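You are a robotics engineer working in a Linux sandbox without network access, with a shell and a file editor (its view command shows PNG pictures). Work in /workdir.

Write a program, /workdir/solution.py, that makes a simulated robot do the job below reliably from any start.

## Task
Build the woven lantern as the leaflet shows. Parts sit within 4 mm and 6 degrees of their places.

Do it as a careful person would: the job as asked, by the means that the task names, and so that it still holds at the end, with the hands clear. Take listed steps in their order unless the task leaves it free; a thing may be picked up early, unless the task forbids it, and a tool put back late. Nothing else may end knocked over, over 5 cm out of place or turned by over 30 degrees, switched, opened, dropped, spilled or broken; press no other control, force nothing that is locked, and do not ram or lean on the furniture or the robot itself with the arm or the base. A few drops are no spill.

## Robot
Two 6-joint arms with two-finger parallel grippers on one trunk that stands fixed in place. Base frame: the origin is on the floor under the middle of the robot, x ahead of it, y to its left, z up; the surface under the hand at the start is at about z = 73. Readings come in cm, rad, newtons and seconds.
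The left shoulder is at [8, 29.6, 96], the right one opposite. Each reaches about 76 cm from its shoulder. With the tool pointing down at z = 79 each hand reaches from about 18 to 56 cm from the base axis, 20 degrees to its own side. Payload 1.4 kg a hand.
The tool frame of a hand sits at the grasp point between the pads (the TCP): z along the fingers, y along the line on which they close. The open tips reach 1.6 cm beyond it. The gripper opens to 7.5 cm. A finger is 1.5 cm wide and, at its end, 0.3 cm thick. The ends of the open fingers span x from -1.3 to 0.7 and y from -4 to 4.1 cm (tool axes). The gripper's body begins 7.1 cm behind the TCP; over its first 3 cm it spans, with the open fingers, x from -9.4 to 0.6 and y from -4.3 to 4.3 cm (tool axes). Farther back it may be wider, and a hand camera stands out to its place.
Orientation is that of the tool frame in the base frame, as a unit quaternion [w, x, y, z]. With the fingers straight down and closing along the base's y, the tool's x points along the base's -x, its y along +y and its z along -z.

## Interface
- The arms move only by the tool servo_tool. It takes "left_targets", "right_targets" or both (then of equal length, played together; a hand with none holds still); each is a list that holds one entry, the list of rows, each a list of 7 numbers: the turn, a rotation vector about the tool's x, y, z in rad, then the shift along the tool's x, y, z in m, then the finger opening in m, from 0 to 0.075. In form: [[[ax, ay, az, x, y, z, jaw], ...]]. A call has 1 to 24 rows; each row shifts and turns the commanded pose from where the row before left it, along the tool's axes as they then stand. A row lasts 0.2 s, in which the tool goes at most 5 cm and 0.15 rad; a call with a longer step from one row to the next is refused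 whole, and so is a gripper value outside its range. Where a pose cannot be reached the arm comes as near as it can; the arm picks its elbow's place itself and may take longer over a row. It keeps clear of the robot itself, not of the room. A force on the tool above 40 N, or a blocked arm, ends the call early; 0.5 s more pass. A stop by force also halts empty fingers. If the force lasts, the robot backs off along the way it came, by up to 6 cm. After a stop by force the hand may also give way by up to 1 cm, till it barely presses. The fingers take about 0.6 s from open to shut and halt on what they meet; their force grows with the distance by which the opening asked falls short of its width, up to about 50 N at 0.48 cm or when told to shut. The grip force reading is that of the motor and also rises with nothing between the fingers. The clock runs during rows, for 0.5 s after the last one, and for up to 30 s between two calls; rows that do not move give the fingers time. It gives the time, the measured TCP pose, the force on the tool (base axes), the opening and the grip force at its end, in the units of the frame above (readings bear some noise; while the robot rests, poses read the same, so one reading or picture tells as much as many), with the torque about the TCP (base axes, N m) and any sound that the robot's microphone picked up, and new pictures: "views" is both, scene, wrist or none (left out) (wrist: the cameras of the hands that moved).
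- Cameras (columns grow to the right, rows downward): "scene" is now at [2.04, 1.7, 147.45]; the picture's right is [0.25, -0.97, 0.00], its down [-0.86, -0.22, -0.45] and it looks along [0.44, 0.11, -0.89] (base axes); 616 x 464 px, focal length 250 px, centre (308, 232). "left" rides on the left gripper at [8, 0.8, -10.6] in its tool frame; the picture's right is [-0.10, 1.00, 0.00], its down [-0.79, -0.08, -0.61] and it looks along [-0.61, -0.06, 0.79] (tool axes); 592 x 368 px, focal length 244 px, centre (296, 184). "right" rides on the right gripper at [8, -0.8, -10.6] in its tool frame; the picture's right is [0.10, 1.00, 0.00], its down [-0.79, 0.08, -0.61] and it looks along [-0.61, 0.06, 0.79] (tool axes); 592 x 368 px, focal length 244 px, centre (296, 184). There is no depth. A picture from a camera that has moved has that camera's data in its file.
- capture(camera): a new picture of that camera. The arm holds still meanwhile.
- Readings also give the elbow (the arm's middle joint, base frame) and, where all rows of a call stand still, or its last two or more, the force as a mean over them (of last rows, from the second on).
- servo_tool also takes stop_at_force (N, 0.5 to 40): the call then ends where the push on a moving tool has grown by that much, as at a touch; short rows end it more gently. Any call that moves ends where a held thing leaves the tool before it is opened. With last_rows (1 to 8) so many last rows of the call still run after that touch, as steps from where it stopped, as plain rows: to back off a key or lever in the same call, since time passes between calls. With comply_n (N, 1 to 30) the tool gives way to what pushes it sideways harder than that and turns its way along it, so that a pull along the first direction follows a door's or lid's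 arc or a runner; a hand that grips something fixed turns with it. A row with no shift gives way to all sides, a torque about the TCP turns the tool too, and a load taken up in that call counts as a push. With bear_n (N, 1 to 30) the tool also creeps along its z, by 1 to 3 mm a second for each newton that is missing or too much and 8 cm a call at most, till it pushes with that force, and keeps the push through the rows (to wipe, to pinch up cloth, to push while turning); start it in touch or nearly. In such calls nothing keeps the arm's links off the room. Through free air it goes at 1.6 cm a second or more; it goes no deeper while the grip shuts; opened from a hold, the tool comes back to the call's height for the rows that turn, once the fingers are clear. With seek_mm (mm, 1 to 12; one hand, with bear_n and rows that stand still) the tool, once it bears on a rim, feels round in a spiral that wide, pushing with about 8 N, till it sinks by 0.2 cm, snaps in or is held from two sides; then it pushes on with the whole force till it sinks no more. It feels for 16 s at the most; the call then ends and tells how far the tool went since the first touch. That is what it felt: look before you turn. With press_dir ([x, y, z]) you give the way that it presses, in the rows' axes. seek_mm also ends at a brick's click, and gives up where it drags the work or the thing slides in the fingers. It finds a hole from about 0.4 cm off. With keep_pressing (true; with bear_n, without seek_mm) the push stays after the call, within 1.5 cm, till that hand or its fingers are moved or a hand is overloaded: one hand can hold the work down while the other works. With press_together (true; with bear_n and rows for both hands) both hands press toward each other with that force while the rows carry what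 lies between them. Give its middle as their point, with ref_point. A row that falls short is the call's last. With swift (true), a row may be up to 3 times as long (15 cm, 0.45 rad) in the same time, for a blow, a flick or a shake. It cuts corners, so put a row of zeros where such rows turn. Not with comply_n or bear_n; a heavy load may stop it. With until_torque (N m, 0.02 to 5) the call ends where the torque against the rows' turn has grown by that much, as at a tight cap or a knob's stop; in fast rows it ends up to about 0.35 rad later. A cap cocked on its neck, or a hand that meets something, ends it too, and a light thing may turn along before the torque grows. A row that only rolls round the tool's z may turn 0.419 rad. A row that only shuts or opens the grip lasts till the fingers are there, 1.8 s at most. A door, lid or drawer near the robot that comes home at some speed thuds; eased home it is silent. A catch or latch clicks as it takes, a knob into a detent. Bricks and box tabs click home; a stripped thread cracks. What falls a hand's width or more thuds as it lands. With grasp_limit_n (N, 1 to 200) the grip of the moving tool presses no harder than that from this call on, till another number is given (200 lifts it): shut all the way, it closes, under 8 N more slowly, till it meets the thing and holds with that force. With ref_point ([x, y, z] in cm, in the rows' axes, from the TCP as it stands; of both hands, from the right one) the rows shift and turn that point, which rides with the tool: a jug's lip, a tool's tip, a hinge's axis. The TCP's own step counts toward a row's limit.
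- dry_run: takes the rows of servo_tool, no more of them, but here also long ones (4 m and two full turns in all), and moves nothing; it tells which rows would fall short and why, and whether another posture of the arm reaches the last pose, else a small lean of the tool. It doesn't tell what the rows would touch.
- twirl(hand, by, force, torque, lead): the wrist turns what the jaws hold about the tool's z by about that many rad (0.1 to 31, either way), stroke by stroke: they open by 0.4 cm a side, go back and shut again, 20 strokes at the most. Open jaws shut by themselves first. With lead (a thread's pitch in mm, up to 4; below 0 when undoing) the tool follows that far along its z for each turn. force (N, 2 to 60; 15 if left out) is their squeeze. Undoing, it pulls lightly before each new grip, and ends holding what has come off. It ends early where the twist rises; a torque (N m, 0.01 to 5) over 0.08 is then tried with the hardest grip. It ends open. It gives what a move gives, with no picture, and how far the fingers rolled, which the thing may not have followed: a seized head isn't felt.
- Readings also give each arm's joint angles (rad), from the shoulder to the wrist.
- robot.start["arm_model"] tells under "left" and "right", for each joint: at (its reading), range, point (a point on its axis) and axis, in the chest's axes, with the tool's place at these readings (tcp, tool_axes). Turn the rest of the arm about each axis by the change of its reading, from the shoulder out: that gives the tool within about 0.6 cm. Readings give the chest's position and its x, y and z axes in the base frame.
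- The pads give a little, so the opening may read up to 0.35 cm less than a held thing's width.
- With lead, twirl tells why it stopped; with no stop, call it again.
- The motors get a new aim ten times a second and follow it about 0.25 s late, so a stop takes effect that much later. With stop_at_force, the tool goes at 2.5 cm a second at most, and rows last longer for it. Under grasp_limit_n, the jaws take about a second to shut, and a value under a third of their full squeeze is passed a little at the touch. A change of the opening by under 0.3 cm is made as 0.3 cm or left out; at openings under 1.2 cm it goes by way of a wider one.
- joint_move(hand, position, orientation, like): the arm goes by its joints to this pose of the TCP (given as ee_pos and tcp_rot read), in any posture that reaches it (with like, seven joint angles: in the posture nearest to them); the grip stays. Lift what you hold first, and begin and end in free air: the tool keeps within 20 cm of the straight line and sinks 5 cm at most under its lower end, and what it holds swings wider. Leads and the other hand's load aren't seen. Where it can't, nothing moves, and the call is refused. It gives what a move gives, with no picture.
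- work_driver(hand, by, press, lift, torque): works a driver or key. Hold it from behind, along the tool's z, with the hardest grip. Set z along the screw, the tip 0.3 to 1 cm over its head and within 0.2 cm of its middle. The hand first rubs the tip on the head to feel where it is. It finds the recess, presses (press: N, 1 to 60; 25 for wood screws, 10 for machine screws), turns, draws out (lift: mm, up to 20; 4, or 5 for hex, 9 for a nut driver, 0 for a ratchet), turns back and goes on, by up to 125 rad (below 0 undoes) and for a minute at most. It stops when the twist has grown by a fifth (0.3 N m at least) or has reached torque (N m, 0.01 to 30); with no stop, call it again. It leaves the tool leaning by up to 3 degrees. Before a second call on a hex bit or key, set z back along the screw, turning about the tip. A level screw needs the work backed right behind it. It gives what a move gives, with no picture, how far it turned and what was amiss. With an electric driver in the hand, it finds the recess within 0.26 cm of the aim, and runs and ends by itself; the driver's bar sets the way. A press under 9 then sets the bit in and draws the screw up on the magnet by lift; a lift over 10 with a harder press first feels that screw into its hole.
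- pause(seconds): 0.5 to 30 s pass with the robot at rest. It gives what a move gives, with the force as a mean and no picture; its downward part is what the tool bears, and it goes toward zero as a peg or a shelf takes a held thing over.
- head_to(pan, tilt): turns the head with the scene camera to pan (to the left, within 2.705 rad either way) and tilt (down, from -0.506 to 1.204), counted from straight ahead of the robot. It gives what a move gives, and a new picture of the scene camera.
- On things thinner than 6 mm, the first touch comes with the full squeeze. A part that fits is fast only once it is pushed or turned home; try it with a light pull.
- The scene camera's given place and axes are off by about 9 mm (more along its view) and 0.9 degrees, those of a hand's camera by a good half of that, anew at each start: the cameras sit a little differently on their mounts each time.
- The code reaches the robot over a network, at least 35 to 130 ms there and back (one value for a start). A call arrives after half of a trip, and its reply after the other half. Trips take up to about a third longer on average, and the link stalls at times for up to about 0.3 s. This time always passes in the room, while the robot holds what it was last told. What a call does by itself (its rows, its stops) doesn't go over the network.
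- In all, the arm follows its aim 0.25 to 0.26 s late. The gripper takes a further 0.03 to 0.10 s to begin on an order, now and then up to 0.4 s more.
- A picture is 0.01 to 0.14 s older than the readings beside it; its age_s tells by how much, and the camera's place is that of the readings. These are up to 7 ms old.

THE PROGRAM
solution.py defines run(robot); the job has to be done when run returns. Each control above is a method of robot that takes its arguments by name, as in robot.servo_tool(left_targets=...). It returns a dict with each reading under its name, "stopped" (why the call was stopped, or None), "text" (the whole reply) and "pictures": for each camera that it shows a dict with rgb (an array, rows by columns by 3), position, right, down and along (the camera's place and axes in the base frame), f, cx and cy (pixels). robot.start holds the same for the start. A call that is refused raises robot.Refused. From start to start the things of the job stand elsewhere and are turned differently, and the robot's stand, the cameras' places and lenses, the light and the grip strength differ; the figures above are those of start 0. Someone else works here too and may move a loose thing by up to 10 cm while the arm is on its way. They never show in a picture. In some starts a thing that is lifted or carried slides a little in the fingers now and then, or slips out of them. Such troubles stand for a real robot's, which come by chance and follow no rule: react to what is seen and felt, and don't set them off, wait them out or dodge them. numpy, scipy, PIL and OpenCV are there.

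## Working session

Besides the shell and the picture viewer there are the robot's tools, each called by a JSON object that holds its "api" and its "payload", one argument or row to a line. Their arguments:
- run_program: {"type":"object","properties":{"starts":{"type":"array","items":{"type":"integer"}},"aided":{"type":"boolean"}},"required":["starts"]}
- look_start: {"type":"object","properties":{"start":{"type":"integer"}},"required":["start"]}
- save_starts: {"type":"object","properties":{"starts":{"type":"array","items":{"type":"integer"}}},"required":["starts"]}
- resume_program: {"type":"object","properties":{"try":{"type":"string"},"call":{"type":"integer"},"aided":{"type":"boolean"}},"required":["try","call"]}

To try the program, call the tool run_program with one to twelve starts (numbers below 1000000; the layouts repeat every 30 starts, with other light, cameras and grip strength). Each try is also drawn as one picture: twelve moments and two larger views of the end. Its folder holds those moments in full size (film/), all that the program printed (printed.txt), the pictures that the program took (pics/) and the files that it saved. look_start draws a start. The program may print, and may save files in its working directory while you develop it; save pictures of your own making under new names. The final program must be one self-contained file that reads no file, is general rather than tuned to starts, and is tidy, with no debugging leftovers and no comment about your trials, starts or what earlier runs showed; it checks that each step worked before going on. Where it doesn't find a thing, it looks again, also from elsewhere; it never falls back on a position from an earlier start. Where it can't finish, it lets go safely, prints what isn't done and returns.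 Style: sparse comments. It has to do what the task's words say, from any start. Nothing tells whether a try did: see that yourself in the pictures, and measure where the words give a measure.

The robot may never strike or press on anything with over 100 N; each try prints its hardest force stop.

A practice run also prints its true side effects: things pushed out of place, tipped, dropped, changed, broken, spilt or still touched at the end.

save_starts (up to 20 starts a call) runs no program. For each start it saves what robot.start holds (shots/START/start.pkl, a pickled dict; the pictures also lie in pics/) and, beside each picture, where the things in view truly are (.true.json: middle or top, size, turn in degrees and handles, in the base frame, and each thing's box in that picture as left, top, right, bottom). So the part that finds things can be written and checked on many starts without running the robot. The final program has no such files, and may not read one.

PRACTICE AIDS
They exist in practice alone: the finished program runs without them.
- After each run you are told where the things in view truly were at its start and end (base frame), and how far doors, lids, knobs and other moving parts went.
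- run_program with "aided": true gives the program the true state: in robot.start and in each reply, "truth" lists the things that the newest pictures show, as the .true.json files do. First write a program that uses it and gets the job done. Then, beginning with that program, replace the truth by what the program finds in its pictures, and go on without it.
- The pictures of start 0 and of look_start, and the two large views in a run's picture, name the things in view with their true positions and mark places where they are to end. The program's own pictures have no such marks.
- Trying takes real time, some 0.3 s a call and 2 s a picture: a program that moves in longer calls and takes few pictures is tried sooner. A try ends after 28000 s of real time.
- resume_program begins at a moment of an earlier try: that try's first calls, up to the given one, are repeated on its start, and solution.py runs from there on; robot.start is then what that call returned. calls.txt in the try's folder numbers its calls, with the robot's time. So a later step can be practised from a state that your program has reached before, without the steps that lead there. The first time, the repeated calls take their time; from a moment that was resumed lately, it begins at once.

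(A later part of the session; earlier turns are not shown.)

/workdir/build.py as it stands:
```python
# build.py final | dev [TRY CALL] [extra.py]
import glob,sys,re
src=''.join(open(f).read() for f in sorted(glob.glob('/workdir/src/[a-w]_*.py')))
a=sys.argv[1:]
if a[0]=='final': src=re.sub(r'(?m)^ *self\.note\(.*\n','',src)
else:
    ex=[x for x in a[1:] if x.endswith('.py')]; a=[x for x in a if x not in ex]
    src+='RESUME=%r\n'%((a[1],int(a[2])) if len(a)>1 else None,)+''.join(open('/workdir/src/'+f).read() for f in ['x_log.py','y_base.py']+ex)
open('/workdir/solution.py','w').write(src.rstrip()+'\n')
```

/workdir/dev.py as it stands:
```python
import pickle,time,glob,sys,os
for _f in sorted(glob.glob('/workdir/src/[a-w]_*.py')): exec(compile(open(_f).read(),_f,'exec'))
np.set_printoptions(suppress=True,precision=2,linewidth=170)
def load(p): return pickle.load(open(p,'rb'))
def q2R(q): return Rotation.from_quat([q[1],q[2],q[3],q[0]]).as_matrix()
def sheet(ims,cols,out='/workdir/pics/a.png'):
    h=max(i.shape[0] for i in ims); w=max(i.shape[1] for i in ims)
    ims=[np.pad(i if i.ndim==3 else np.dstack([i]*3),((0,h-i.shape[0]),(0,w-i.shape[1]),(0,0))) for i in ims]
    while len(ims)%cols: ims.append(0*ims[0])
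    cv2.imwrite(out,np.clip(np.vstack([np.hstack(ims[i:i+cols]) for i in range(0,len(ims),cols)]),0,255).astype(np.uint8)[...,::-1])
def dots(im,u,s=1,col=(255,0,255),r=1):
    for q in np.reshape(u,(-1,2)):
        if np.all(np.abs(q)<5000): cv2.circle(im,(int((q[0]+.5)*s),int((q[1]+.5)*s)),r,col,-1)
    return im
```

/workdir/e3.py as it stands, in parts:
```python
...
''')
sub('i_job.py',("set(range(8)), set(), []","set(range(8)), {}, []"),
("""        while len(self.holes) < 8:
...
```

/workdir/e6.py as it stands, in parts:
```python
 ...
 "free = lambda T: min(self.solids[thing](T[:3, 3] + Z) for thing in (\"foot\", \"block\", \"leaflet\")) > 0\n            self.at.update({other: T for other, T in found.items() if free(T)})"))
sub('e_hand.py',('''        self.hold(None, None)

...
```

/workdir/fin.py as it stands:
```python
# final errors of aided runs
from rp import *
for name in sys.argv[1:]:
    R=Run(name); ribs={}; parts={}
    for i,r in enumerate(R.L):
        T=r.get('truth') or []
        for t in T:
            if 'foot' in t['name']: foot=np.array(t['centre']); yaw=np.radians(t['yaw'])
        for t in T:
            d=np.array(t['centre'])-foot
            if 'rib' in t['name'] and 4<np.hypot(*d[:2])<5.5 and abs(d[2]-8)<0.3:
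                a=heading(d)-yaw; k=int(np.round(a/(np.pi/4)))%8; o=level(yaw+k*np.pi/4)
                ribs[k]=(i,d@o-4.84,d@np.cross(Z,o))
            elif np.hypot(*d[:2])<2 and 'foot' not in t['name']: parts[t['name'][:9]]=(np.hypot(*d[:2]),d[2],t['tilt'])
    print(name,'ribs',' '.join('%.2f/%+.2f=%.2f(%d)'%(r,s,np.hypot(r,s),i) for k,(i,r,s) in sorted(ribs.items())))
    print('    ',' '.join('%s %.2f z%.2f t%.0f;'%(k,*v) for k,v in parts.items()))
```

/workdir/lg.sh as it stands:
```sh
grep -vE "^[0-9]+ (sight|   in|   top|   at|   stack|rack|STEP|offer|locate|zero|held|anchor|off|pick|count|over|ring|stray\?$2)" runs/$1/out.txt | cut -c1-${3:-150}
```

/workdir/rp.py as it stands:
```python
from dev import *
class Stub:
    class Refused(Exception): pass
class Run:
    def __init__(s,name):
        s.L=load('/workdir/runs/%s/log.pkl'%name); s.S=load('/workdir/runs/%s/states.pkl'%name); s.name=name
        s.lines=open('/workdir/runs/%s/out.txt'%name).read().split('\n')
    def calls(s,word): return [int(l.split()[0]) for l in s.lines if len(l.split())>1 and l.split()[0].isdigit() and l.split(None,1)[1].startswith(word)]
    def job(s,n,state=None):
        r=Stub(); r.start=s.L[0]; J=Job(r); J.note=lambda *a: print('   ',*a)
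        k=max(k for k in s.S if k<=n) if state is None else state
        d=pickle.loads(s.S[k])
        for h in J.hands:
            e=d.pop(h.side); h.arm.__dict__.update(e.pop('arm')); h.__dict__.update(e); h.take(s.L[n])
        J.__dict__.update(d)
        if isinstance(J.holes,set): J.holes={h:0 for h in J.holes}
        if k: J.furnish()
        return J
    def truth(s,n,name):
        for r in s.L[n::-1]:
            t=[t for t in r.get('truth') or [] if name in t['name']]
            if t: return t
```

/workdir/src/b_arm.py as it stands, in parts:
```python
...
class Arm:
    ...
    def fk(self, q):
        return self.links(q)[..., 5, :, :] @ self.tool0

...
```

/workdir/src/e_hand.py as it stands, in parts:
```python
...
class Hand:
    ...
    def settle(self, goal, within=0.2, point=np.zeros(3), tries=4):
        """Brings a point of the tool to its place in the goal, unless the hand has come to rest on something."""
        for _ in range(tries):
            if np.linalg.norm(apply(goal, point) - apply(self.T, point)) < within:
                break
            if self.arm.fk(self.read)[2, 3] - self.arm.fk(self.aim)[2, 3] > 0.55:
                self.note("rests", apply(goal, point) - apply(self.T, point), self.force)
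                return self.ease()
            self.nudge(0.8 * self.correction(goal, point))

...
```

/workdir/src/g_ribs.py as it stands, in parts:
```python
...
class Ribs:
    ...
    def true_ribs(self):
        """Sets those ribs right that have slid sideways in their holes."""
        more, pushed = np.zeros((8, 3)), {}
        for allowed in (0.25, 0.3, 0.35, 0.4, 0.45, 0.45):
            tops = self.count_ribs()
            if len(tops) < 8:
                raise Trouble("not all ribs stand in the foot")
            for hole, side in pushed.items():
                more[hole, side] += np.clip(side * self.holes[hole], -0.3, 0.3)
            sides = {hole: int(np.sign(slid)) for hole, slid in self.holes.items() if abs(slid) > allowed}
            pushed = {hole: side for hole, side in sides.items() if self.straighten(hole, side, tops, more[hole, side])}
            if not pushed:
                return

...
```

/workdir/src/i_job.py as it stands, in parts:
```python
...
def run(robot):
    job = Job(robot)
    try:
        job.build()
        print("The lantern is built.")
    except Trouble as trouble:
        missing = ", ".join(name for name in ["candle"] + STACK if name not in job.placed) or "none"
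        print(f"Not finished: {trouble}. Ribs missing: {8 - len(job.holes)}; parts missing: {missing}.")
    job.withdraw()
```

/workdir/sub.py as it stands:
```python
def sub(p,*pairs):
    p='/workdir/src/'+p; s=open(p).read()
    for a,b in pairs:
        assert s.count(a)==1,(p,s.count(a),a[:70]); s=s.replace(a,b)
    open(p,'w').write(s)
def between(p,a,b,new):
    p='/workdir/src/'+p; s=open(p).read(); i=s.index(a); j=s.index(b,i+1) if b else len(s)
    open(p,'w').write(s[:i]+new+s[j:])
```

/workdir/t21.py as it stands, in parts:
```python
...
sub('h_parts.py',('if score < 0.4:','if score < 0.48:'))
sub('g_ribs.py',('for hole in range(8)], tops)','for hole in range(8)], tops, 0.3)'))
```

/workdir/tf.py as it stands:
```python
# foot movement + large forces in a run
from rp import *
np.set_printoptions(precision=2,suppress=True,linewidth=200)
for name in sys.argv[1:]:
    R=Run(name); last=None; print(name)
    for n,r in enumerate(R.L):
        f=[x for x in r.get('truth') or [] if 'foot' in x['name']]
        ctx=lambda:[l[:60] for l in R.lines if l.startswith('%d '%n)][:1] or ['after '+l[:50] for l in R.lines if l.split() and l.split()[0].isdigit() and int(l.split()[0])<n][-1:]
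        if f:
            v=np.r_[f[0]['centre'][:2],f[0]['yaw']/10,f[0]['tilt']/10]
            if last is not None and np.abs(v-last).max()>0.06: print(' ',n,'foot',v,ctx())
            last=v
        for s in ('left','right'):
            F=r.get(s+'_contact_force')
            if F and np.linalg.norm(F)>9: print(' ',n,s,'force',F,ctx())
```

{"api": "run_program", "payload": {
  "starts": [129,128,122,140],
  "aided": true
}}

```text
start 129: the program ran to its end; ended at 1219 s after 567 calls; force stops 0; side effects: none; picture: runs/042_start129/film.png
truly, at the start (base frame, cm): drilled lantern foot middle [40.4, 9.0, 74.5], turned 146.0 degrees; battery candle middle [56.8, 7.9, 76.3], turned 154.0 degrees; cane rib middle [45.5, -6.7, 82.5], turned 90.0 degrees; cane rib middle [45.5, -10.9, 82.5], turned 90.0 degrees; cane rib middle [45.5, -15.1, 82.5], turned 90.0 degrees; cane rib middle [45.5, -19.3, 82.5], turned 90.0 degrees; cane rib middle [50.5, -6.7, 82.5], turned 90.0 degrees; cane rib middle [50.5, -10.9, 82.5], turned 90.0 degrees; cane rib middle [50.5, -15.1, 82.5], turned 90.0 degrees; cane rib middle [50.5, -19.3, 82.5], turned 90.0 degrees; black lantern band middle [34.3, 49.8, 74.5], turned 80.0 degrees; wide openwork band middle [47.2, 31.4, 74.5], turned -15.0 degrees; striped lantern band middle [37.1, -35.2, 74.5], turned 8.0 degrees; narrow openwork band middle [57.5, 49.2, 74.5], turned -149.0 degrees; red lantern band middle [29.0, 30.9, 74.5], turned -161.0 degrees; black lantern crown middle [30.8, -12.4, 74.3], turned 168.0 degrees
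truly, at the end (base frame, cm): drilled lantern foot middle [40.5, 9.0, 74.5], turned 146.0 degrees; battery candle middle [40.4, 9.0, 78.5], turned 146.0 degrees; cane rib middle [44.2, 6.4, 82.5], turned 67.0 degrees; cane rib middle [41.2, 4.5, 82.5], turned -151.0 degrees; cane rib middle [45.0, 9.9, 82.5], turned -139.0 degrees; cane rib middle [39.6, 13.5, 82.5], turned -136.0 degrees; cane rib middle [37.9, 5.3, 82.5], turned 179.0 degrees; black lantern band middle [40.4, 9.0, 76.6], turned 14.0 degrees; wide openwork band middle [40.6, 8.8, 79.5], turned -51.0 degrees; striped lantern band middle [40.5, 9.2, 82.4], turned -4.0 degrees; narrow openwork band middle [40.5, 9.0, 85.3], turned 155.0 degrees; red lantern band middle [40.5, 9.0, 88.2], turned 163.0 degrees; black lantern crown middle [40.4, 8.9, 91.0], turned -164.0 degrees; cream inner hoop middle [31.8, -64.5, 73.7], turned -90.0 degrees
The lantern is built.

start 128: the program ran to its end; ended at 949 s after 495 calls; force stops 0; side effects: none; picture: runs/042_start128/film.png
truly, at the start (base frame, cm): drilled lantern foot middle [35.2, 22.2, 74.5], turned 162.0 degrees; battery candle middle [17.9, 13.0, 76.3], turned 82.0 degrees; cane rib middle [40.5, 3.3, 82.5], turned 90.0 degrees; cane rib middle [40.5, -0.9, 82.5], turned 90.0 degrees; cane rib middle [40.5, -5.1, 82.5], turned 90.0 degrees; cane rib middle [40.5, -9.3, 82.5], turned 90.0 degrees; cane rib middle [45.5, 3.3, 82.5], turned 90.0 degrees; cane rib middle [45.5, -0.9, 82.5], turned 90.0 degrees; cane rib middle [45.5, -5.1, 82.5], turned 90.0 degrees; cane rib middle [45.5, -9.3, 82.5], turned 90.0 degrees; black lantern band middle [33.1, 60.5, 74.5], turned 15.0 degrees; wide openwork band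 middle [38.7, 41.8, 74.5], turned 101.0 degrees; striped lantern band middle [30.3, -22.2, 74.5], turned 91.0 degrees; narrow openwork band middle [53.0, 61.3, 74.5], turned 154.0 degrees; red lantern band middle [22.3, 39.1, 74.5], turned -178.0 degrees; black lantern crown middle [26.3, -4.2, 74.3], turned -54.0 degrees
truly, at the end (base frame, cm): drilled lantern foot middle [35.2, 22.2, 74.5], turned 162.0 degrees; battery candle middle [35.3, 22.2, 78.5], turned 161.0 degrees; cane rib middle [33.3, 26.3, 82.5], turned 128.0 degrees; cane rib middle [37.4, 18.2, 82.5], turned 106.0 degrees; cane rib middle [34.0, 17.8, 82.5], turned 83.0 degrees; black lantern band middle [35.2, 22.0, 76.6], turned -44.0 degrees; wide openwork band middle [35.3, 22.1, 79.5], turned 63.0 degrees; striped lantern band middle [35.2, 22.2, 82.4], turned 142.0 degrees; narrow openwork band middle [35.3, 21.9, 85.3], turned 105.0 degrees; red lantern band middle [35.2, 22.1, 88.2], turned 87.0 degrees; black lantern crown middle [35.3, 22.0, 91.0], turned 2.0 degrees; cream inner hoop middle [26.8, -54.5, 73.7], turned -90.0 degrees
The lantern is built.

start 122: the program ran to its end; ended at 1242 s after 624 calls; force stops 0; side effects: none; picture: runs/042_start122/film.png
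truly, at the start (base frame, cm): drilled lantern foot middle [49.9, 20.8, 74.5], turned -103.0 degrees; battery candle middle [37.7, -1.7, 76.3], turned -162.0 degrees; cane rib middle [45.5, 3.3, 82.5], turned 90.0 degrees; cane rib middle [45.5, -0.9, 82.5], turned 90.0 degrees; cane rib middle [45.5, -5.1, 82.5], turned 90.0 degrees; cane rib middle [45.5, -9.3, 82.5], turned 90.0 degrees; cane rib middle [50.5, 3.3, 82.5], turned 90.0 degrees; cane rib middle [50.5, -0.9, 82.5], turned 90.0 degrees; cane rib middle [50.5, -5.1, 82.5], turned 90.0 degrees; cane rib middle [50.5, -9.3, 82.5], turned 90.0 degrees; black lantern band middle [30.4, 57.6, 74.5], turned -67.0 degrees; wide openwork band middle [51.9, 39.4, 74.5], turned -96.0 degrees; striped lantern band middle [31.8, -21.9, 74.5], turned 43.0 degrees; narrow openwork band middle [60.0, 55.5, 74.5], turned 7.0 degrees; red lantern band middle [28.2, 36.5, 74.5], turned -67.0 degrees; black lantern crown middle [27.6, -0.1, 74.3], turned -8.0 degrees
truly, at the end (base frame, cm): drilled lantern foot middle [49.9, 20.8, 74.5], turned -103.0 degrees; battery candle middle [50.0, 20.8, 78.5], turned -142.0 degrees; cane rib middle [48.8, 16.4, 82.5], turned -137.0 degrees; cane rib middle [52.3, 16.9, 82.5], turned 111.0 degrees; black lantern band middle [49.9, 20.6, 76.6], turned -128.0 degrees; wide openwork band middle [50.1, 20.6, 79.5], turned -120.0 degrees; striped lantern band middle [50.0, 20.7, 82.4], turned 93.0 degrees; narrow openwork band middle [49.9, 20.8, 85.3], turned -28.0 degrees; red lantern band middle [50.1, 20.6, 88.2], turned -126.0 degrees; black lantern crown middle [50.0, 20.6, 91.0], turned 48.0 degrees; cream inner hoop middle [31.8, -54.5, 73.7], turned -90.0 degrees
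The lantern is built.

start 140: the program ran to its end; ended at 973 s after 484 calls; force stops 0; side effects: none; picture: runs/042_start140/film.png
truly, at the start (base frame, cm): drilled lantern foot middle [42.2, 17.7, 74.5], turned 112.0 degrees; battery candle middle [19.9, 21.6, 76.3], turned -171.0 degrees; cane rib middle [40.5, 3.3, 82.5], turned 90.0 degrees; cane rib middle [40.5, -0.9, 82.5], turned 90.0 degrees; cane rib middle [40.5, -5.1, 82.5], turned 90.0 degrees; cane rib middle [40.5, -9.3, 82.5], turned 90.0 degrees; cane rib middle [45.5, 3.3, 82.5], turned 90.0 degrees; cane rib middle [45.5, -0.9, 82.5], turned 90.0 degrees; cane rib middle [45.5, -5.1, 82.5], turned 90.0 degrees; cane rib middle [45.5, -9.3, 82.5], turned 90.0 degrees; wide openwork band middle [42.9, 37.6, 74.5], turned 180.0 degrees; striped lantern band middle [25.5, -26.2, 74.5], turned 47.0 degrees; narrow openwork band middle [49.0, 61.4, 74.5], turned 121.0 degrees; red lantern band middle [27.3, 37.5, 74.5], turned 45.0 degrees; black lantern crown middle [28.5, -0.2, 74.3], turned -1.0 degrees; leaflet middle [67.9, 20.1, 86.3], turned -80.0 degrees
truly, at the end (base frame, cm): drilled lantern foot middle [42.2, 17.7, 74.5], turned 112.0 degrees; battery candle middle [42.3, 17.7, 78.5], turned -165.0 degrees; cane rib middle [46.5, 15.9, 82.5], turned 70.0 degrees; cane rib middle [40.5, 21.9, 82.5], turned 123.0 degrees; cane rib middle [43.9, 13.5, 82.5], turned 100.0 degrees; cane rib middle [40.5, 13.5, 82.5], turned 78.0 degrees; cane rib middle [38.0, 19.5, 82.5], turned -95.0 degrees; black lantern band middle [42.2, 17.9, 76.6], turned 175.0 degrees; wide openwork band middle [42.1, 17.7, 79.5], turned 147.0 degrees; striped lantern band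 middle [42.5, 17.7, 82.4], turned 94.0 degrees; narrow openwork band middle [42.4, 17.7, 85.3], turned 63.0 degrees; red lantern band middle [42.4, 17.7, 88.2], turned -19.0 degrees; black lantern crown middle [42.3, 17.7, 91.0], turned 33.0 degrees; cream inner hoop middle [26.8, -54.5, 73.7], turned -90.0 degrees
The lantern is built.
```

```bash
cd /workdir; RS="042_start129 042_start128 042_start122 042_start140"; for r in $RS; do echo == $r; bash lg.sh $r '|slide|candle' | cut -c1-120; grep count runs/$r/out.txt | tail -1; done; python3 tf.py $RS | cut -c1-130; python3 fin.py $RS | sed 's/([0-9]*)//g'
```

```text
== 042_start129
9 bearings [40.18  8.11 75.  ] [ 47.85 -13.98  76.45] [ 0.58 -1.89  0.  ] ['crown', 'candle', 'wide openwork band', 'nar
410 set down right striped band [ 24. -25.  73.]
433 push striped band [ 0.59 -0.81] 0.15 1.04
457 push narrow openwork band [ 0.77 -0.64] 0.15 1.02
480 push red band [ 0.16 -0.99] 0.15 1.04
490 straighten 0 -1 0.0 1.99
502 straighten 2 -1 0.0 1.76
510 straighten 6 -1 0.0 1.98
521 straighten 7 -1 0.0 1.9
531 straighten 0 -1 0.3 1.92
545 count [0, 1, 2, 3, 4, 5, 6, 7] [ 0.03 -0.02 -0.18 -0.1   0.31 -0.16 -0.27 -0.28]
== 042_start128
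11 bearings [35.33 21.43 75.  ] [43.21 -3.98 76.45] [ 0.53 -1.37  0.  ] ['crown', 'wide openwork band', 'narrow openwork
19 set down left candle [27.  5. 73.]
  # 300 servo_tool None ['heard: thud']
320 push wide openwork band [ 0.21 -0.98] 0.15 1.02
345 push striped band [ 0.89 -0.46] 0.15 0.99
390 straighten 0 -1 0.0 1.9
402 straighten 1 -1 0.0 1.88
413 straighten 2 -1 0.0 2.0
422 straighten 5 1 0.0 1.92
434 straighten 0 -1 0.3 1.93
443 straighten 1 -1 0.3 1.98
453 straighten 2 -1 0.3 1.98
482 push crown [ 0.47 -0.89] 0.15 1.05
467 count [0, 1, 2, 3, 4, 5, 6, 7] [ 0.1   0.06  0.09 -0.13  0.13 -0.06  0.21  0.13]
== 042_start122
10 bearings [49.99 20.71 75.  ] [48.18 -3.21 76.45] [0.39 0.31 0.  ] ['crown', 'wide openwork band', 'narrow openwork ba
385 push striped band [ 0.25 -0.97] 0.15 1.02
397 rests [ 0.01  0.27 -0.55] [-1.3 -0.3  0.6]
408 push narrow openwork band [ 0.49 -0.87] 0.15 1.02
431 straighten 1 -1 0.0 2.02
434 rests [-0.1  -0.02 -0.57] [-1.   0.3 -0.2]
441 straighten 2 -1 0.0 1.94
450 straighten 3 -1 0.0 1.84
462 straighten 5 1 0.0 1.86
465 rests [-0.18  0.25 -0.63] [ 0.2 -0.4  1. ]
474 straighten 6 1 0.0 1.94
477 rests [-0.32  0.13 -0.6 ] [ 0.  -0.2  0.6]
483 straighten 7 1 0.0 2.09
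498 straighten 1 -1 0.3 2.02
500 rests [-0.09  0.05 -0.55] [ 0.4  0.7 -0.3]
507 straighten 2 -1 0.3 1.92
512 rests [-0.09  0.   -0.1 ] [-1.2 -1.   0.4]
523 straighten 6 1 0.3 2.0
526 rests [-0.1   0.14 -0.29] [-0.2  0.4  0.7]
533 straighten 0 -1 0.0 1.96
542 straighten 1 -1 0.6 2.01
544 rests [-0.22  0.17 -0.63] [-0.2 -0.2 -0.2]
555 straighten 0 -1 0.3 2.08
558 rests [-0.13  0.05 -0.27] [-1.   0.6  1.1]
565 straighten 1 1 0.0 0.94
580 straighten 1 1 0.3 1.97
610 push crown [ 0.04 -1.  ] 0.15 1.03
593 count [0, 1, 2, 3, 4, 5, 6, 7] [ 0.04  0.39  0.04 -0.4  -0.04  0.33 -0.16 -0.04]
== 042_start140
10 bearings [42.44 17.74 75.  ] [43.19 -3.13 76.45] [0.44 0.54 0.  ] ['crown', 'wide openwork band', 'narrow openwork ba
12 TROUBLE add_candle Trouble('the candle is not under the hand') 
18 survey {'crown': array([28.8,  0. ]), 'narrow openwork band': array([48.8, 60.8]), 'wide openwork band': array([42.8,
19 foot [ 0.    0.    0.    0.04  0.09 -0.05] 0.9241071428571429
25 set down left candle [39. 53. 73.]
325 push striped band [-0.96  0.27] 0.15 0.82
353 push narrow openwork band [-0.57 -0.82] 0.15 1.02
379 straighten 0 -1 0.0 1.97
389 straighten 1 -1 0.0 2.04
400 straighten 2 -1 0.0 1.83
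412 straighten 6 1 0.0 1.93
423 straighten 7 1 0.0 2.02
438 straighten 1 -1 0.3 2.13
452 straighten 3 -1 0.0 1.85
465 count [0, 1, 2, 3, 4, 5, 6, 7] [-0.31  0.04  0.03  0.01 -0.11  0.12  0.06  0.01]
042_start129
  27 left force [-4.0, 2.0, 10.5] ['27    in -1.23 -1.1 [-0.1   0.05  0.  ] 10.5']
  28 left force [-0.7, 0.7, 9.7] ['after 27    in -1.23 -1.1 [-0.1   0.05  0.  ] 10.5']
  29 foot [40.5  9.  14.6  0. ] ['after 27    in -1.23 -1.1 [-0.1   0.05  0.  ] 10.5']
042_start128
  129 left force [-1.3, 2.1, 10.3] ['129    top [-0.07  0.1  -0.03]']
  281 left force [2.0, 0.0, 9.9] ['281    in -1.87 -1.57 [-0.06 -0.    0.01] 10.1']
042_start122
042_start140
  274 left force [0.4, -1.4, 8.9] ['274    in -1.72 -1.51 [-0.11  0.07  0.02] 8.9']
042_start129 ribs -0.24/-0.03=0.24 -0.23/+0.12=0.26 -0.32/-0.09=0.33 -0.29/-0.17=0.34 -0.32/-0.09=0.33 -0.25/+0.02=0.25 -0.29/+0.05=0.30 -0.25/+0.02=0.25
     battery c 0.10 z4.00 t0; black lan 0.14 z16.50 t0; wide open 0.22 z5.00 t0; striped l 0.20 z7.90 t0; narrow op 0.00 z10.80 t0; red lante 0.00 z13.70 t0;
042_start128 ribs -0.35/+0.09=0.36 -0.32/+0.06=0.33 -0.28/+0.22=0.36 -0.28/+0.14=0.31 -0.13/+0.06=0.14 -0.23/+0.01=0.23 -0.32/-0.00=0.32 -0.32/-0.17=0.37
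     battery c 0.10 z4.00 t0; black lan 0.22 z16.50 t0; wide open 0.14 z5.00 t0; striped l 0.00 z7.90 t0; narrow op 0.32 z10.80 t0; red lante 0.10 z13.70 t0;
042_start122 ribs -0.31/-0.08=0.32 -0.26/-0.03=0.26 -0.23/+0.04=0.23 -0.29/+0.11=0.31 -0.23/+0.04=0.23 -0.37/-0.20=0.42 -0.33/+0.02=0.33 -0.32/+0.24=0.41
     battery c 0.10 z4.00 t0; black lan 0.22 z16.50 t0; wide open 0.28 z5.00 t0; striped l 0.14 z7.90 t0; narrow op 0.00 z10.80 t0; red lante 0.28 z13.70 t0;
042_start140 ribs -0.31/+0.00=0.31 -0.27/-0.02=0.27 -0.35/-0.09=0.36 -0.31/+0.08=0.32 -0.31/+0.00=0.31 -0.18/+0.02=0.18 -0.29/-0.22=0.36 -0.27/-0.02=0.27
     battery c 0.10 z4.00 t0; black lan 0.10 z16.50 t0; wide open 0.10 z5.00 t0; striped l 0.30 z7.90 t0; narrow op 0.20 z10.80 t0; red lante 0.20 z13.70 t0;
```

```bash
cd /workdir && grep -h -B1 " rests " runs/03[789]*/out.txt runs/04[01]*/out.txt | cut -c1-110 | head -30; python3 - <<'E'
import sys; sys.argv=['x']
from rp import *
R=Run('042_start122')
for i in (395,396,397,398,432,433,434,435,436):
    r=R.L[i]; print(i,np.round(r['left_ee_pos'],2),r['left_contact_force'],np.round(r['left_joint angles'],2))
E
grep -n "" runs/037_start100/out.txt | grep -A3 "slide narrow" | cut -c1-100
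```

```text
395 [57.46 59.69 80.73] [3.1, -0.1, -0.4] [-0.48  1.14  0.    0.8   0.66  1.7  -0.08]
396 [57.62 59.81 80.49] [-2.5, -1.7, -0.5] [-0.48  1.15  0.    0.81  0.65  1.7  -0.08]
397 [57.49 59.92 76.73] [-1.3, -0.3, 0.6] [-0.48  1.19  0.    0.87  0.54  1.7  -0.08]
398 [57.7  59.86 76.84] [-1.9, -1.2, 0.4] [-0.48  1.2   0.    0.86  0.54  1.7  -0.08]
432 [50.89 24.89 95.05] [0.7, -0.3, 0.7] [ 0.11  0.55  0.    1.23  1.    1.55 -0.05]
433 [50.88 24.92 95.02] [1.1, 0.7, 1.3] [ 0.11  0.55  0.    1.24  1.    1.55 -0.05]
434 [51.02 24.91 92.75] [-1.0, 0.3, -0.2] [ 0.11  0.56  0.    1.32  0.91  1.55 -0.05]
435 [51.19 24.92 92.93] [-2.0, 0.5, 0.4] [ 0.11  0.56  0.    1.31  0.92  1.55 -0.05]
436 [52.48 24.66 92.6 ] [-1.9, -0.2, -0.6] [ 0.11  0.61  0.    1.23  0.93  1.55 -0.04]
254:410 slide narrow openwork band 3.6
255:413 off [-0.05 -0.04 -0.03]
256:417 anchor [-0.01  0.11] 0.77
257:417    stack black band [-0.27  0.15] 0.7
```

```bash
cd /workdir && cat > q.py <<'E'
from sub import *
sub('e_hand.py',
("""            if self.arm.fk(self.read)[2, 3] - self.arm.fk(self.aim)[2, 3] > 0.55:
""","""            if self.arm.fk(self.read)[2, 3] - self.arm.fk(self.aim)[2, 3] > (0.55 if self.force[2] > 2.5 else 1.1):
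"""))
sub('g_ribs.py',
("for allowed in (0.25, 0.3, 0.35, 0.4, 0.45, 0.45):","for allowed in (0.25, 0.3, 0.35, 0.4, 0.42, 0.45, 0.5, 0.5, np.inf):"))
sub('i_job.py',
("""        print("The lantern is built.")
""","""        askew = sum(abs(slid) > 0.55 for slid in job.holes.values())
        print(f"Not finished: all parts are on, but {askew} ribs stand askew." if askew else "The lantern is built.")
"""))
E
python3 q.py && python3 build.py dev && python3 -c "import solution" && echo ok
```

```text
ok
```

{"api": "run_program", "payload": {
  "starts": [144,135,138,131,146,123],
  "aided": true
}}

```text
start 144: the program ran to its end; ended at 1413 s after 699 calls; force stops 0; side effects: none; picture: runs/043_start144/film.png
truly, at the start (base frame, cm): drilled lantern foot middle [49.1, 19.9, 74.5], turned 72.0 degrees; battery candle middle [33.0, 15.2, 76.3], turned 125.0 degrees; cane rib middle [45.5, 3.3, 82.5], turned 90.0 degrees; cane rib middle [45.5, -0.9, 82.5], turned 90.0 degrees; cane rib middle [45.5, -5.1, 82.5], turned 90.0 degrees; cane rib middle [45.5, -9.3, 82.5], turned 90.0 degrees; cane rib middle [50.5, 3.3, 82.5], turned 90.0 degrees; cane rib middle [50.5, -0.9, 82.5], turned 90.0 degrees; cane rib middle [50.5, -5.1, 82.5], turned 90.0 degrees; cane rib middle [50.5, -9.3, 82.5], turned 90.0 degrees; black lantern band middle [31.5, 60.9, 74.5], turned 89.0 degrees; wide openwork band middle [52.6, 43.3, 74.5], turned -109.0 degrees; striped lantern band middle [50.6, -21.9, 74.5], turned 21.0 degrees; narrow openwork band middle [52.3, 62.1, 74.5], turned -49.0 degrees; red lantern band middle [28.0, 34.4, 74.5], turned 17.0 degrees; black lantern crown middle [32.6, -22.0, 74.3], turned -87.0 degrees
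truly, at the end (base frame, cm): drilled lantern foot middle [49.1, 19.9, 74.5], turned 72.0 degrees; battery candle middle [49.2, 19.9, 78.5], turned 141.0 degrees; cane rib middle [53.5, 18.5, 82.5], turned 61.0 degrees; cane rib middle [53.2, 22.0, 82.5], turned 128.0 degrees; cane rib middle [50.4, 24.3, 82.5], turned 129.0 degrees; cane rib middle [46.9, 23.9, 82.5], turned 129.0 degrees; cane rib middle [51.4, 16.0, 82.5], turned 106.0 degrees; cane rib middle [47.9, 15.5, 82.5], turned 84.0 degrees; black lantern band middle [49.2, 20.1, 76.6], turned 43.0 degrees; wide openwork band middle [49.2, 20.1, 79.5], turned -140.0 degrees; striped lantern band middle [49.3, 20.1, 82.4], turned 59.0 degrees; narrow openwork band middle [48.9, 19.7, 85.3], turned -98.0 degrees; red lantern band middle [49.1, 20.1, 88.2], turned -45.0 degrees; black lantern crown middle [49.2, 19.9, 91.0], turned -33.0 degrees; cream inner hoop middle [31.8, -54.5, 73.7], turned -90.0 degrees
The lantern is built.

start 135: the program ran to its end; ended at 873 s after 485 calls; force stops 0; side effects: none; picture: runs/043_start135/film.png
truly, at the start (base frame, cm): drilled lantern foot middle [41.4, 21.3, 74.5], turned 53.0 degrees; battery candle middle [20.3, 15.8, 76.3], turned 164.0 degrees; cane rib middle [40.5, 3.3, 82.5], turned 90.0 degrees; cane rib middle [40.5, -0.9, 82.5], turned 90.0 degrees; cane rib middle [40.5, -5.1, 82.5], turned 90.0 degrees; cane rib middle [40.5, -9.3, 82.5], turned 90.0 degrees; cane rib middle [45.5, 3.3, 82.5], turned 90.0 degrees; cane rib middle [45.5, -0.9, 82.5], turned 90.0 degrees; cane rib middle [45.5, -5.1, 82.5], turned 90.0 degrees; cane rib middle [45.5, -9.3, 82.5], turned 90.0 degrees; black lantern band middle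 [26.7, 61.5, 74.5], turned -6.0 degrees; wide openwork band middle [48.2, 41.7, 74.5], turned -94.0 degrees; striped lantern band middle [35.5, -21.4, 74.5], turned -1.0 degrees; narrow openwork band middle [53.8, 61.5, 74.5], turned -22.0 degrees; red lantern band middle [29.0, 43.4, 74.5], turned 82.0 degrees; black lantern crown middle [23.7, -5.9, 74.3], turned -91.0 degrees
truly, at the end (base frame, cm): drilled lantern foot middle [41.5, 21.3, 74.5], turned 53.0 degrees; battery candle middle [41.5, 21.3, 78.5], turned 110.0 degrees; cane rib middle [46.1, 21.8, 82.5], turned 98.0 degrees; cane rib middle [45.1, 18.4, 82.5], turned 145.0 degrees; cane rib middle [42.1, 16.8, 82.5], turned 110.0 degrees; cane rib middle [41.0, 25.8, 82.5], turned 87.0 degrees; cane rib middle [37.9, 24.1, 82.5], turned 139.0 degrees; black lantern band middle [41.6, 21.2, 76.6], turned -80.0 degrees; wide openwork band middle [41.6, 21.2, 79.5], turned -124.0 degrees; striped lantern band middle [41.6, 21.2, 82.4], turned 44.0 degrees; narrow openwork band middle [41.7, 21.1, 85.3], turned -70.0 degrees; red lantern band middle [41.4, 21.2, 88.2], turned 26.0 degrees; black lantern crown middle [41.6, 21.1, 91.0], turned -14.0 degrees; cream inner hoop middle [26.8, -54.5, 73.7], turned -90.0 degrees; red-rayed woven tray middle [39.0, -75.0, 76.1], turned -90.0 degrees
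The lantern is built.

start 138: the program ran to its end; ended at 1345 s after 624 calls; force stops 0; side effects: none; picture: runs/043_start138/film.png
truly, at the start (base frame, cm): drilled lantern foot middle [51.5, 15.6, 74.5], turned 2.0 degrees; battery candle middle [29.5, -4.9, 76.3], turned -62.0 degrees; cane rib middle [45.5, -1.7, 82.5], turned 90.0 degrees; cane rib middle [45.5, -5.9, 82.5], turned 90.0 degrees; cane rib middle [45.5, -10.1, 82.5], turned 90.0 degrees; cane rib middle [45.5, -14.3, 82.5], turned 90.0 degrees; cane rib middle [50.5, -1.7, 82.5], turned 90.0 degrees; cane rib middle [50.5, -5.9, 82.5], turned 90.0 degrees; cane rib middle [50.5, -10.1, 82.5], turned 90.0 degrees; cane rib middle [50.5, -14.3, 82.5], turned 90.0 degrees; black lantern band middle [33.5, 58.1, 74.5], turned 99.0 degrees; wide openwork band middle [51.9, 38.6, 74.5], turned -103.0 degrees; striped lantern band middle [40.3, -29.5, 74.5], turned -30.0 degrees; narrow openwork band middle [53.7, 55.3, 74.5], turned -106.0 degrees; red lantern band middle [30.6, 35.0, 74.5], turned -89.0 degrees; black lantern crown middle [34.1, 16.6, 74.3], turned -86.0 degrees
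truly, at the end (base frame, cm): drilled lantern foot middle [51.5, 15.6, 74.5], turned 2.0 degrees; battery candle middle [51.6, 15.6, 78.5], turned -24.0 degrees; cane rib middle [51.8, 11.0, 82.5], turned -76.0 degrees; cane rib middle [54.8, 12.5, 82.5], turned -77.0 degrees; cane rib middle [48.2, 18.7, 82.5], turned -54.0 degrees; cane rib middle [51.2, 20.2, 82.5], turned -111.0 degrees; black lantern band middle [51.6, 15.6, 76.6], turned 19.0 degrees; wide openwork band middle [51.6, 15.6, 79.5], turned -131.0 degrees; striped lantern band middle [51.7, 15.6, 82.4], turned 50.0 degrees; narrow openwork band middle [51.5, 15.8, 85.3], turned -147.0 degrees; red lantern band middle [51.6, 15.8, 88.2], turned -128.0 degrees; black lantern crown middle [51.5, 15.6, 91.0], turned -86.0 degrees; cream inner hoop middle [31.8, -59.5, 73.7], turned -90.0 degrees
The lantern is built.

start 131: the program ran to its end; ended at 892 s after 464 calls; force stops 0; side effects: none; picture: runs/043_start131/film.png
truly, at the start (base frame, cm): drilled lantern foot middle [42.4, 23.2, 74.5], turned -106.0 degrees; battery candle middle [58.1, 1.3, 76.3], turned -173.0 degrees; cane rib middle [40.5, 3.3, 82.5], turned 90.0 degrees; cane rib middle [40.5, -0.9, 82.5], turned 90.0 degrees; cane rib middle [40.5, -5.1, 82.5], turned 90.0 degrees; cane rib middle [40.5, -9.3, 82.5], turned 90.0 degrees; cane rib middle [45.5, 3.3, 82.5], turned 90.0 degrees; cane rib middle [45.5, -0.9, 82.5], turned 90.0 degrees; cane rib middle [45.5, -5.1, 82.5], turned 90.0 degrees; cane rib middle [45.5, -9.3, 82.5], turned 90.0 degrees; black lantern band middle [24.7, 43.8, 74.5], turned 95.0 degrees; wide openwork band middle [47.8, 42.2, 74.5], turned -89.0 degrees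; striped lantern band middle [44.0, -22.8, 74.5], turned 62.0 degrees; narrow openwork band middle [42.9, 59.7, 74.5], turned -122.0 degrees; red lantern band middle [24.3, 27.5, 74.5], turned 94.0 degrees; black lantern crown middle [29.6, -4.8, 74.3], turned -116.0 degrees
truly, at the end (base frame, cm): drilled lantern foot middle [42.4, 23.2, 74.5], turned -106.0 degrees; battery candle middle [42.5, 23.2, 78.5], turned -154.0 degrees; cane rib middle [40.2, 27.2, 82.5], turned 131.0 degrees; cane rib middle [44.7, 19.3, 82.5], turned 108.0 degrees; black lantern band middle [42.5, 23.3, 76.6], turned 24.0 degrees; wide openwork band middle [42.7, 23.1, 79.5], turned -117.0 degrees; striped lantern band middle [42.6, 23.2, 82.4], turned 108.0 degrees; narrow openwork band middle [42.5, 23.1, 85.3], turned -171.0 degrees; red lantern band middle [42.5, 23.1, 88.2], turned 159.0 degrees; black lantern crown middle [42.6, 23.2, 91.0], turned -70.0 degrees; cream inner hoop middle [26.8, -54.5, 73.7], turned -90.0 degrees; red-rayed woven tray middle [39.0, -75.0, 76.1], turned -90.0 degrees
The lantern is built.

start 146: the program ran to its end; ended at 1187 s after 621 calls; force stops 0; side effects: none; picture: runs/043_start146/film.png
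truly, at the start (base frame, cm): drilled lantern foot middle [45.9, 19.7, 74.5], turned 113.0 degrees; battery candle middle [31.0, 29.5, 76.3], turned -119.0 degrees; cane rib middle [40.5, 3.3, 82.5], turned 90.0 degrees; cane rib middle [40.5, -0.9, 82.5], turned 90.0 degrees; cane rib middle [40.5, -5.1, 82.5], turned 90.0 degrees; cane rib middle [40.5, -9.3, 82.5], turned 90.0 degrees; cane rib middle [45.5, 3.3, 82.5], turned 90.0 degrees; cane rib middle [45.5, -0.9, 82.5], turned 90.0 degrees; cane rib middle [45.5, -5.1, 82.5], turned 90.0 degrees; cane rib middle [45.5, -9.3, 82.5], turned 90.0 degrees; black lantern band middle [27.4, 61.0, 74.5], turned -92.0 degrees; wide openwork band middle [43.8, 42.1, 74.5], turned -95.0 degrees; striped lantern band middle [29.6, -21.4, 74.5], turned 167.0 degrees; narrow openwork band middle [51.0, 60.1, 74.5], turned 163.0 degrees; red lantern band middle [25.0, 41.0, 74.5], turned 159.0 degrees; black lantern crown middle [27.2, 0.3, 74.3], turned 157.0 degrees
truly, at the end (base frame, cm): drilled lantern foot middle [45.9, 19.7, 74.5], turned 113.0 degrees; battery candle middle [45.8, 19.7, 78.5], turned -132.0 degrees; cane rib middle [50.1, 18.0, 82.5], turned 146.0 degrees; cane rib middle [47.6, 23.8, 82.5], turned 79.0 degrees; cane rib middle [44.0, 23.8, 82.5], turned 124.0 degrees; cane rib middle [47.6, 15.5, 82.5], turned 101.0 degrees; black lantern band middle [45.8, 19.8, 76.6], turned -176.0 degrees; wide openwork band middle [45.9, 19.8, 79.5], turned -128.0 degrees; striped lantern band middle [46.0, 19.8, 82.4], turned -130.0 degrees; narrow openwork band middle [45.6, 19.5, 85.3], turned 114.0 degrees; red lantern band middle [46.0, 19.8, 88.2], turned 55.0 degrees; black lantern crown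 middle [46.0, 19.6, 91.0], turned -150.0 degrees; cream inner hoop middle [26.8, -54.5, 73.7], turned -90.0 degrees; red-rayed woven tray middle [39.0, -75.0, 76.1], turned -90.0 degrees; black outer hoop middle [46.2, -46.5, 73.7], turned -90.0 degrees
The lantern is built.

start 123: the program ran to its end; ended at 993 s after 512 calls; force stops 0; side effects: none; picture: runs/043_start123/film.png
truly, at the start (base frame, cm): drilled lantern foot middle [41.9, 16.1, 74.5], turned 133.0 degrees; battery candle middle [24.1, 14.9, 76.3], turned 20.0 degrees; cane rib middle [40.5, -1.7, 82.5], turned 90.0 degrees; cane rib middle [40.5, -5.9, 82.5], turned 90.0 degrees; cane rib middle [40.5, -10.1, 82.5], turned 90.0 degrees; cane rib middle [40.5, -14.3, 82.5], turned 90.0 degrees; cane rib middle [45.5, -1.7, 82.5], turned 90.0 degrees; cane rib middle [45.5, -5.9, 82.5], turned 90.0 degrees; cane rib middle [45.5, -10.1, 82.5], turned 90.0 degrees; cane rib middle [45.5, -14.3, 82.5], turned 90.0 degrees; black lantern band middle [35.2, 55.1, 74.5], turned 84.0 degrees; wide openwork band middle [40.6, 37.2, 74.5], turned -91.0 degrees; striped lantern band middle [28.4, -27.9, 74.5], turned -83.0 degrees; narrow openwork band middle [54.2, 55.2, 74.5], turned -51.0 degrees; red lantern band middle [21.9, 32.4, 74.5], turned 80.0 degrees; black lantern crown middle [30.3, -2.3, 74.3], turned -84.0 degrees
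truly, at the end (base frame, cm): drilled lantern foot middle [42.0, 16.0, 74.5], turned 133.0 degrees; battery candle middle [42.0, 16.0, 78.5], turned -60.0 degrees; cane rib middle [46.5, 16.0, 82.5], turned 99.0 degrees; cane rib middle [45.1, 12.8, 82.5], turned 145.0 degrees; cane rib middle [41.9, 11.4, 82.5], turned 110.0 degrees; cane rib middle [38.8, 19.3, 82.5], turned 145.0 degrees; cane rib middle [45.3, 19.2, 82.5], turned 121.0 degrees; cane rib middle [42.0, 20.6, 82.5], turned 77.0 degrees; black lantern band middle [42.0, 16.1, 76.6], turned 20.0 degrees; wide openwork band middle [42.1, 16.1, 79.5], turned -125.0 degrees; striped lantern band middle [41.9, 16.1, 82.4], turned -43.0 degrees; narrow openwork band middle [42.1, 16.0, 85.3], turned -104.0 degrees; red lantern band middle [41.8, 16.1, 88.2], turned -17.0 degrees; black lantern crown middle [42.1, 15.9, 91.0], turned -51.0 degrees; cream inner hoop middle [26.8, -59.5, 73.7], turned -90.0 degrees; black outer hoop middle [46.2, -51.5, 73.7], turned -90.0 degrees
The lantern is built.
```

```bash
cd /workdir; RS=$(cd runs; ls -d 043*); for r in $RS; do echo == $r; bash lg.sh $r '|slide|candle|straighten|bearings|foot|survey' | cut -c1-100; grep count runs/$r/out.txt | tail -1 | cut -c 34-; done; python3 tf.py $RS | grep -v " foot " | cut -c1-100; python3 fin.py $RS | sed 's/([0-9]*)//g; s/ z[0-9.]* t0//g; s/[-+0-9./]*=//g'
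```

```text
== 043_start123
225 felt 0.25408046295404363
  # 300 servo_tool None ['heard: thud']
335 push striped band [ 0.71 -0.7 ] 0.15 0.93
363 push narrow openwork band [ 0.99 -0.12] 0.15 1.04
373 push narrow openwork band [-0.97 -0.25] 0.15 0.87
400 push red band [ 0.97 -0.24] 0.15 1.04
483 TROUBLE true_ribs Trouble('not all ribs stand in the foot') 
] [ 0.2  -0.11  0.08  0.    0.17 -0.22  0.13  0.04]
== 043_start131
  # 307 servo_tool None ['heard: thud']
325 TROUBLE add_ring Trouble('the striped band is not under the hand') 
365 push narrow openwork band [ 0.66 -0.75] 0.15 1.04
] [ 0.24  0.07 -0.24  0.02 -0.08 -0.17 -0.    0.03]
== 043_start135
17 set down left candle [33. -1. 73.]
  # 294 servo_tool None ['heard: thud']
313 push wide openwork band [ 0.68 -0.74] 0.15 0.82
339 push striped band [ 0.4  -0.92] 0.15 0.86
] [-0.21  0.15 -0.28 -0.2   0.33  0.03 -0.09 -0.28]
== 043_start138
365 push wide openwork band [ 0.51 -0.86] 0.15 0.93
381 set down right striped band [33.  2. 73.]
407 TROUBLE add_ring Trouble('the narrow openwork band is not under the hand') 
433 push narrow openwork band [ 0.99 -0.11] 0.15 0.94
440 push narrow openwork band [ 0.36 -0.93] 0.15 0.94
] [-0.04 -0.27  0.16 -0.17  0.14 -0.2   0.21 -0.04]
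== 043_start144
319 TROUBLE add_ring Trouble('the fingers have missed') 
360 push wide openwork band [-0.17  0.99] 0.15 0.89
369 push wide openwork band [-0.18  0.98] 0.3 0.89
392 push striped band [0.55 0.84] 0.15 0.84
399 push striped band [0.45 0.89] 0.41 1.02
423 push narrow openwork band [0.24 0.97] 0.15 1.02
432 push narrow openwork band [0.24 0.97] 0.36 1.02
442 push narrow openwork band [0.41 0.91] 0.52 1.02
467 push narrow openwork band [0.69 0.72] 0.15 0.92
476 push narrow openwork band [0.78 0.62] 0.53 0.92
487 push narrow openwork band [0.78 0.63] 0.76 0.92
497 push red band [0.03 1.  ] 0.15 1.02
669 push crown [0.39 0.92] 0.15 1.03
678 push crown [0.43 0.9 ] 0.37 1.03
686 push crown [0.42 0.91] 0.53 1.03
] [ 0.02 -0.03  0.22  0.23 -0.14  0.26  0.33  0.35]
== 043_start146
178 TROUBLE add_rib Trouble('a rib does not go into its hole') 
278 felt -0.10480855163178775
  # 392 servo_tool None ['heard: thud']
407 push wide openwork band [ 0.67 -0.74] 0.15 0.98
453 push narrow openwork band [0.99 0.11] 0.15 1.02
475 push narrow openwork band [0.92 0.38] 0.15 0.92
486 push narrow openwork band [0.95 0.33] 0.34 0.92
] [ 0.02 -0.16  0.15 -0.34 -0.22 -0.2  -0.06  0.03]
043_start123
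043_start131
  29 left force [-6.3, 1.9, 13.8] ['29    in -1.37 -1.12 [-0.05  0.    0.  ] 13.8']
  221 left force [1.9, -1.2, 10.4] ['221    in -2.12 -1.7 [0.   0.05 0.01] 10.6']
043_start135
  52 left force [-4.0, 2.1, 9.4] ['52    in -1.33 -1.04 [0.1  0.02 0.  ] 9.4']
043_start138
  577 left force [-2.9, 2.0, 10.2] ['after 569 straighten 7 1 0.3 1.9']
  579 left force [-0.3, 0.3, 11.9] ['after 569 straighten 7 1 0.3 1.9']
  580 left force [-3.3, 2.1, 8.3] ['after 569 straighten 7 1 0.3 1.9']
  581 left force [-0.2, 0.6, 13.2] ['after 569 straighten 7 1 0.3 1.9']
  582 left force [-1.8, 1.6, 14.3] ['after 569 straighten 7 1 0.3 1.9']
043_start144
043_start146
  129 left force [0.0, -1.6, 9.2] ['129    in -0.44 -0.16 [-0.   -0.08 -0.01] 9.3']
  228 left force [-1.1, -0.9, 11.1] ['228    in -2.35 -1.82 [0.03 0.26 0.04] 11.2']
  264 left force [0.7, 0.5, 9.1] ['264    in -1.14 -0.59 [-0.18 -0.03  0.02] 9.1']
043_start123 ribs 0.26 0.25 0.33 0.25 0.39 0.38 0.26 0.29
     battery c 0.00; black lan 0.14; wide open 0.14; striped l 0.14; narrow op 0.10; red lante 0.22;
043_start131 ribs 0.29 0.34 0.28 0.24 0.26 0.28 0.35 0.28
     battery c 0.10; black lan 0.20; wide open 0.32; striped l 0.20; narrow op 0.14; red lante 0.14;
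043_start135 ribs 0.34 0.34 0.29 0.37 0.27 0.30 0.27 0.26
     battery c 0.00; black lan 0.22; wide open 0.14; striped l 0.14; narrow op 0.28; red lante 0.14;
043_start138 ribs 0.25 0.35 0.27 0.31 0.27 0.26 0.27 0.31
     battery c 0.10; black lan 0.00; wide open 0.10; striped l 0.20; narrow op 0.20; red lante 0.22;
043_start144 ribs 0.28 0.31 0.32 0.31 0.36 0.43 0.22 0.23
     battery c 0.10; black lan 0.10; wide open 0.22; striped l 0.28; narrow op 0.28; red lante 0.20;
043_start146 ribs 0.36 0.29 0.25 0.29 0.32 0.31 0.32 0.40
     battery c 0.10; black lan 0.14; wide open 0.10; striped l 0.14; narrow op 0.36; red lante 0.14;
```

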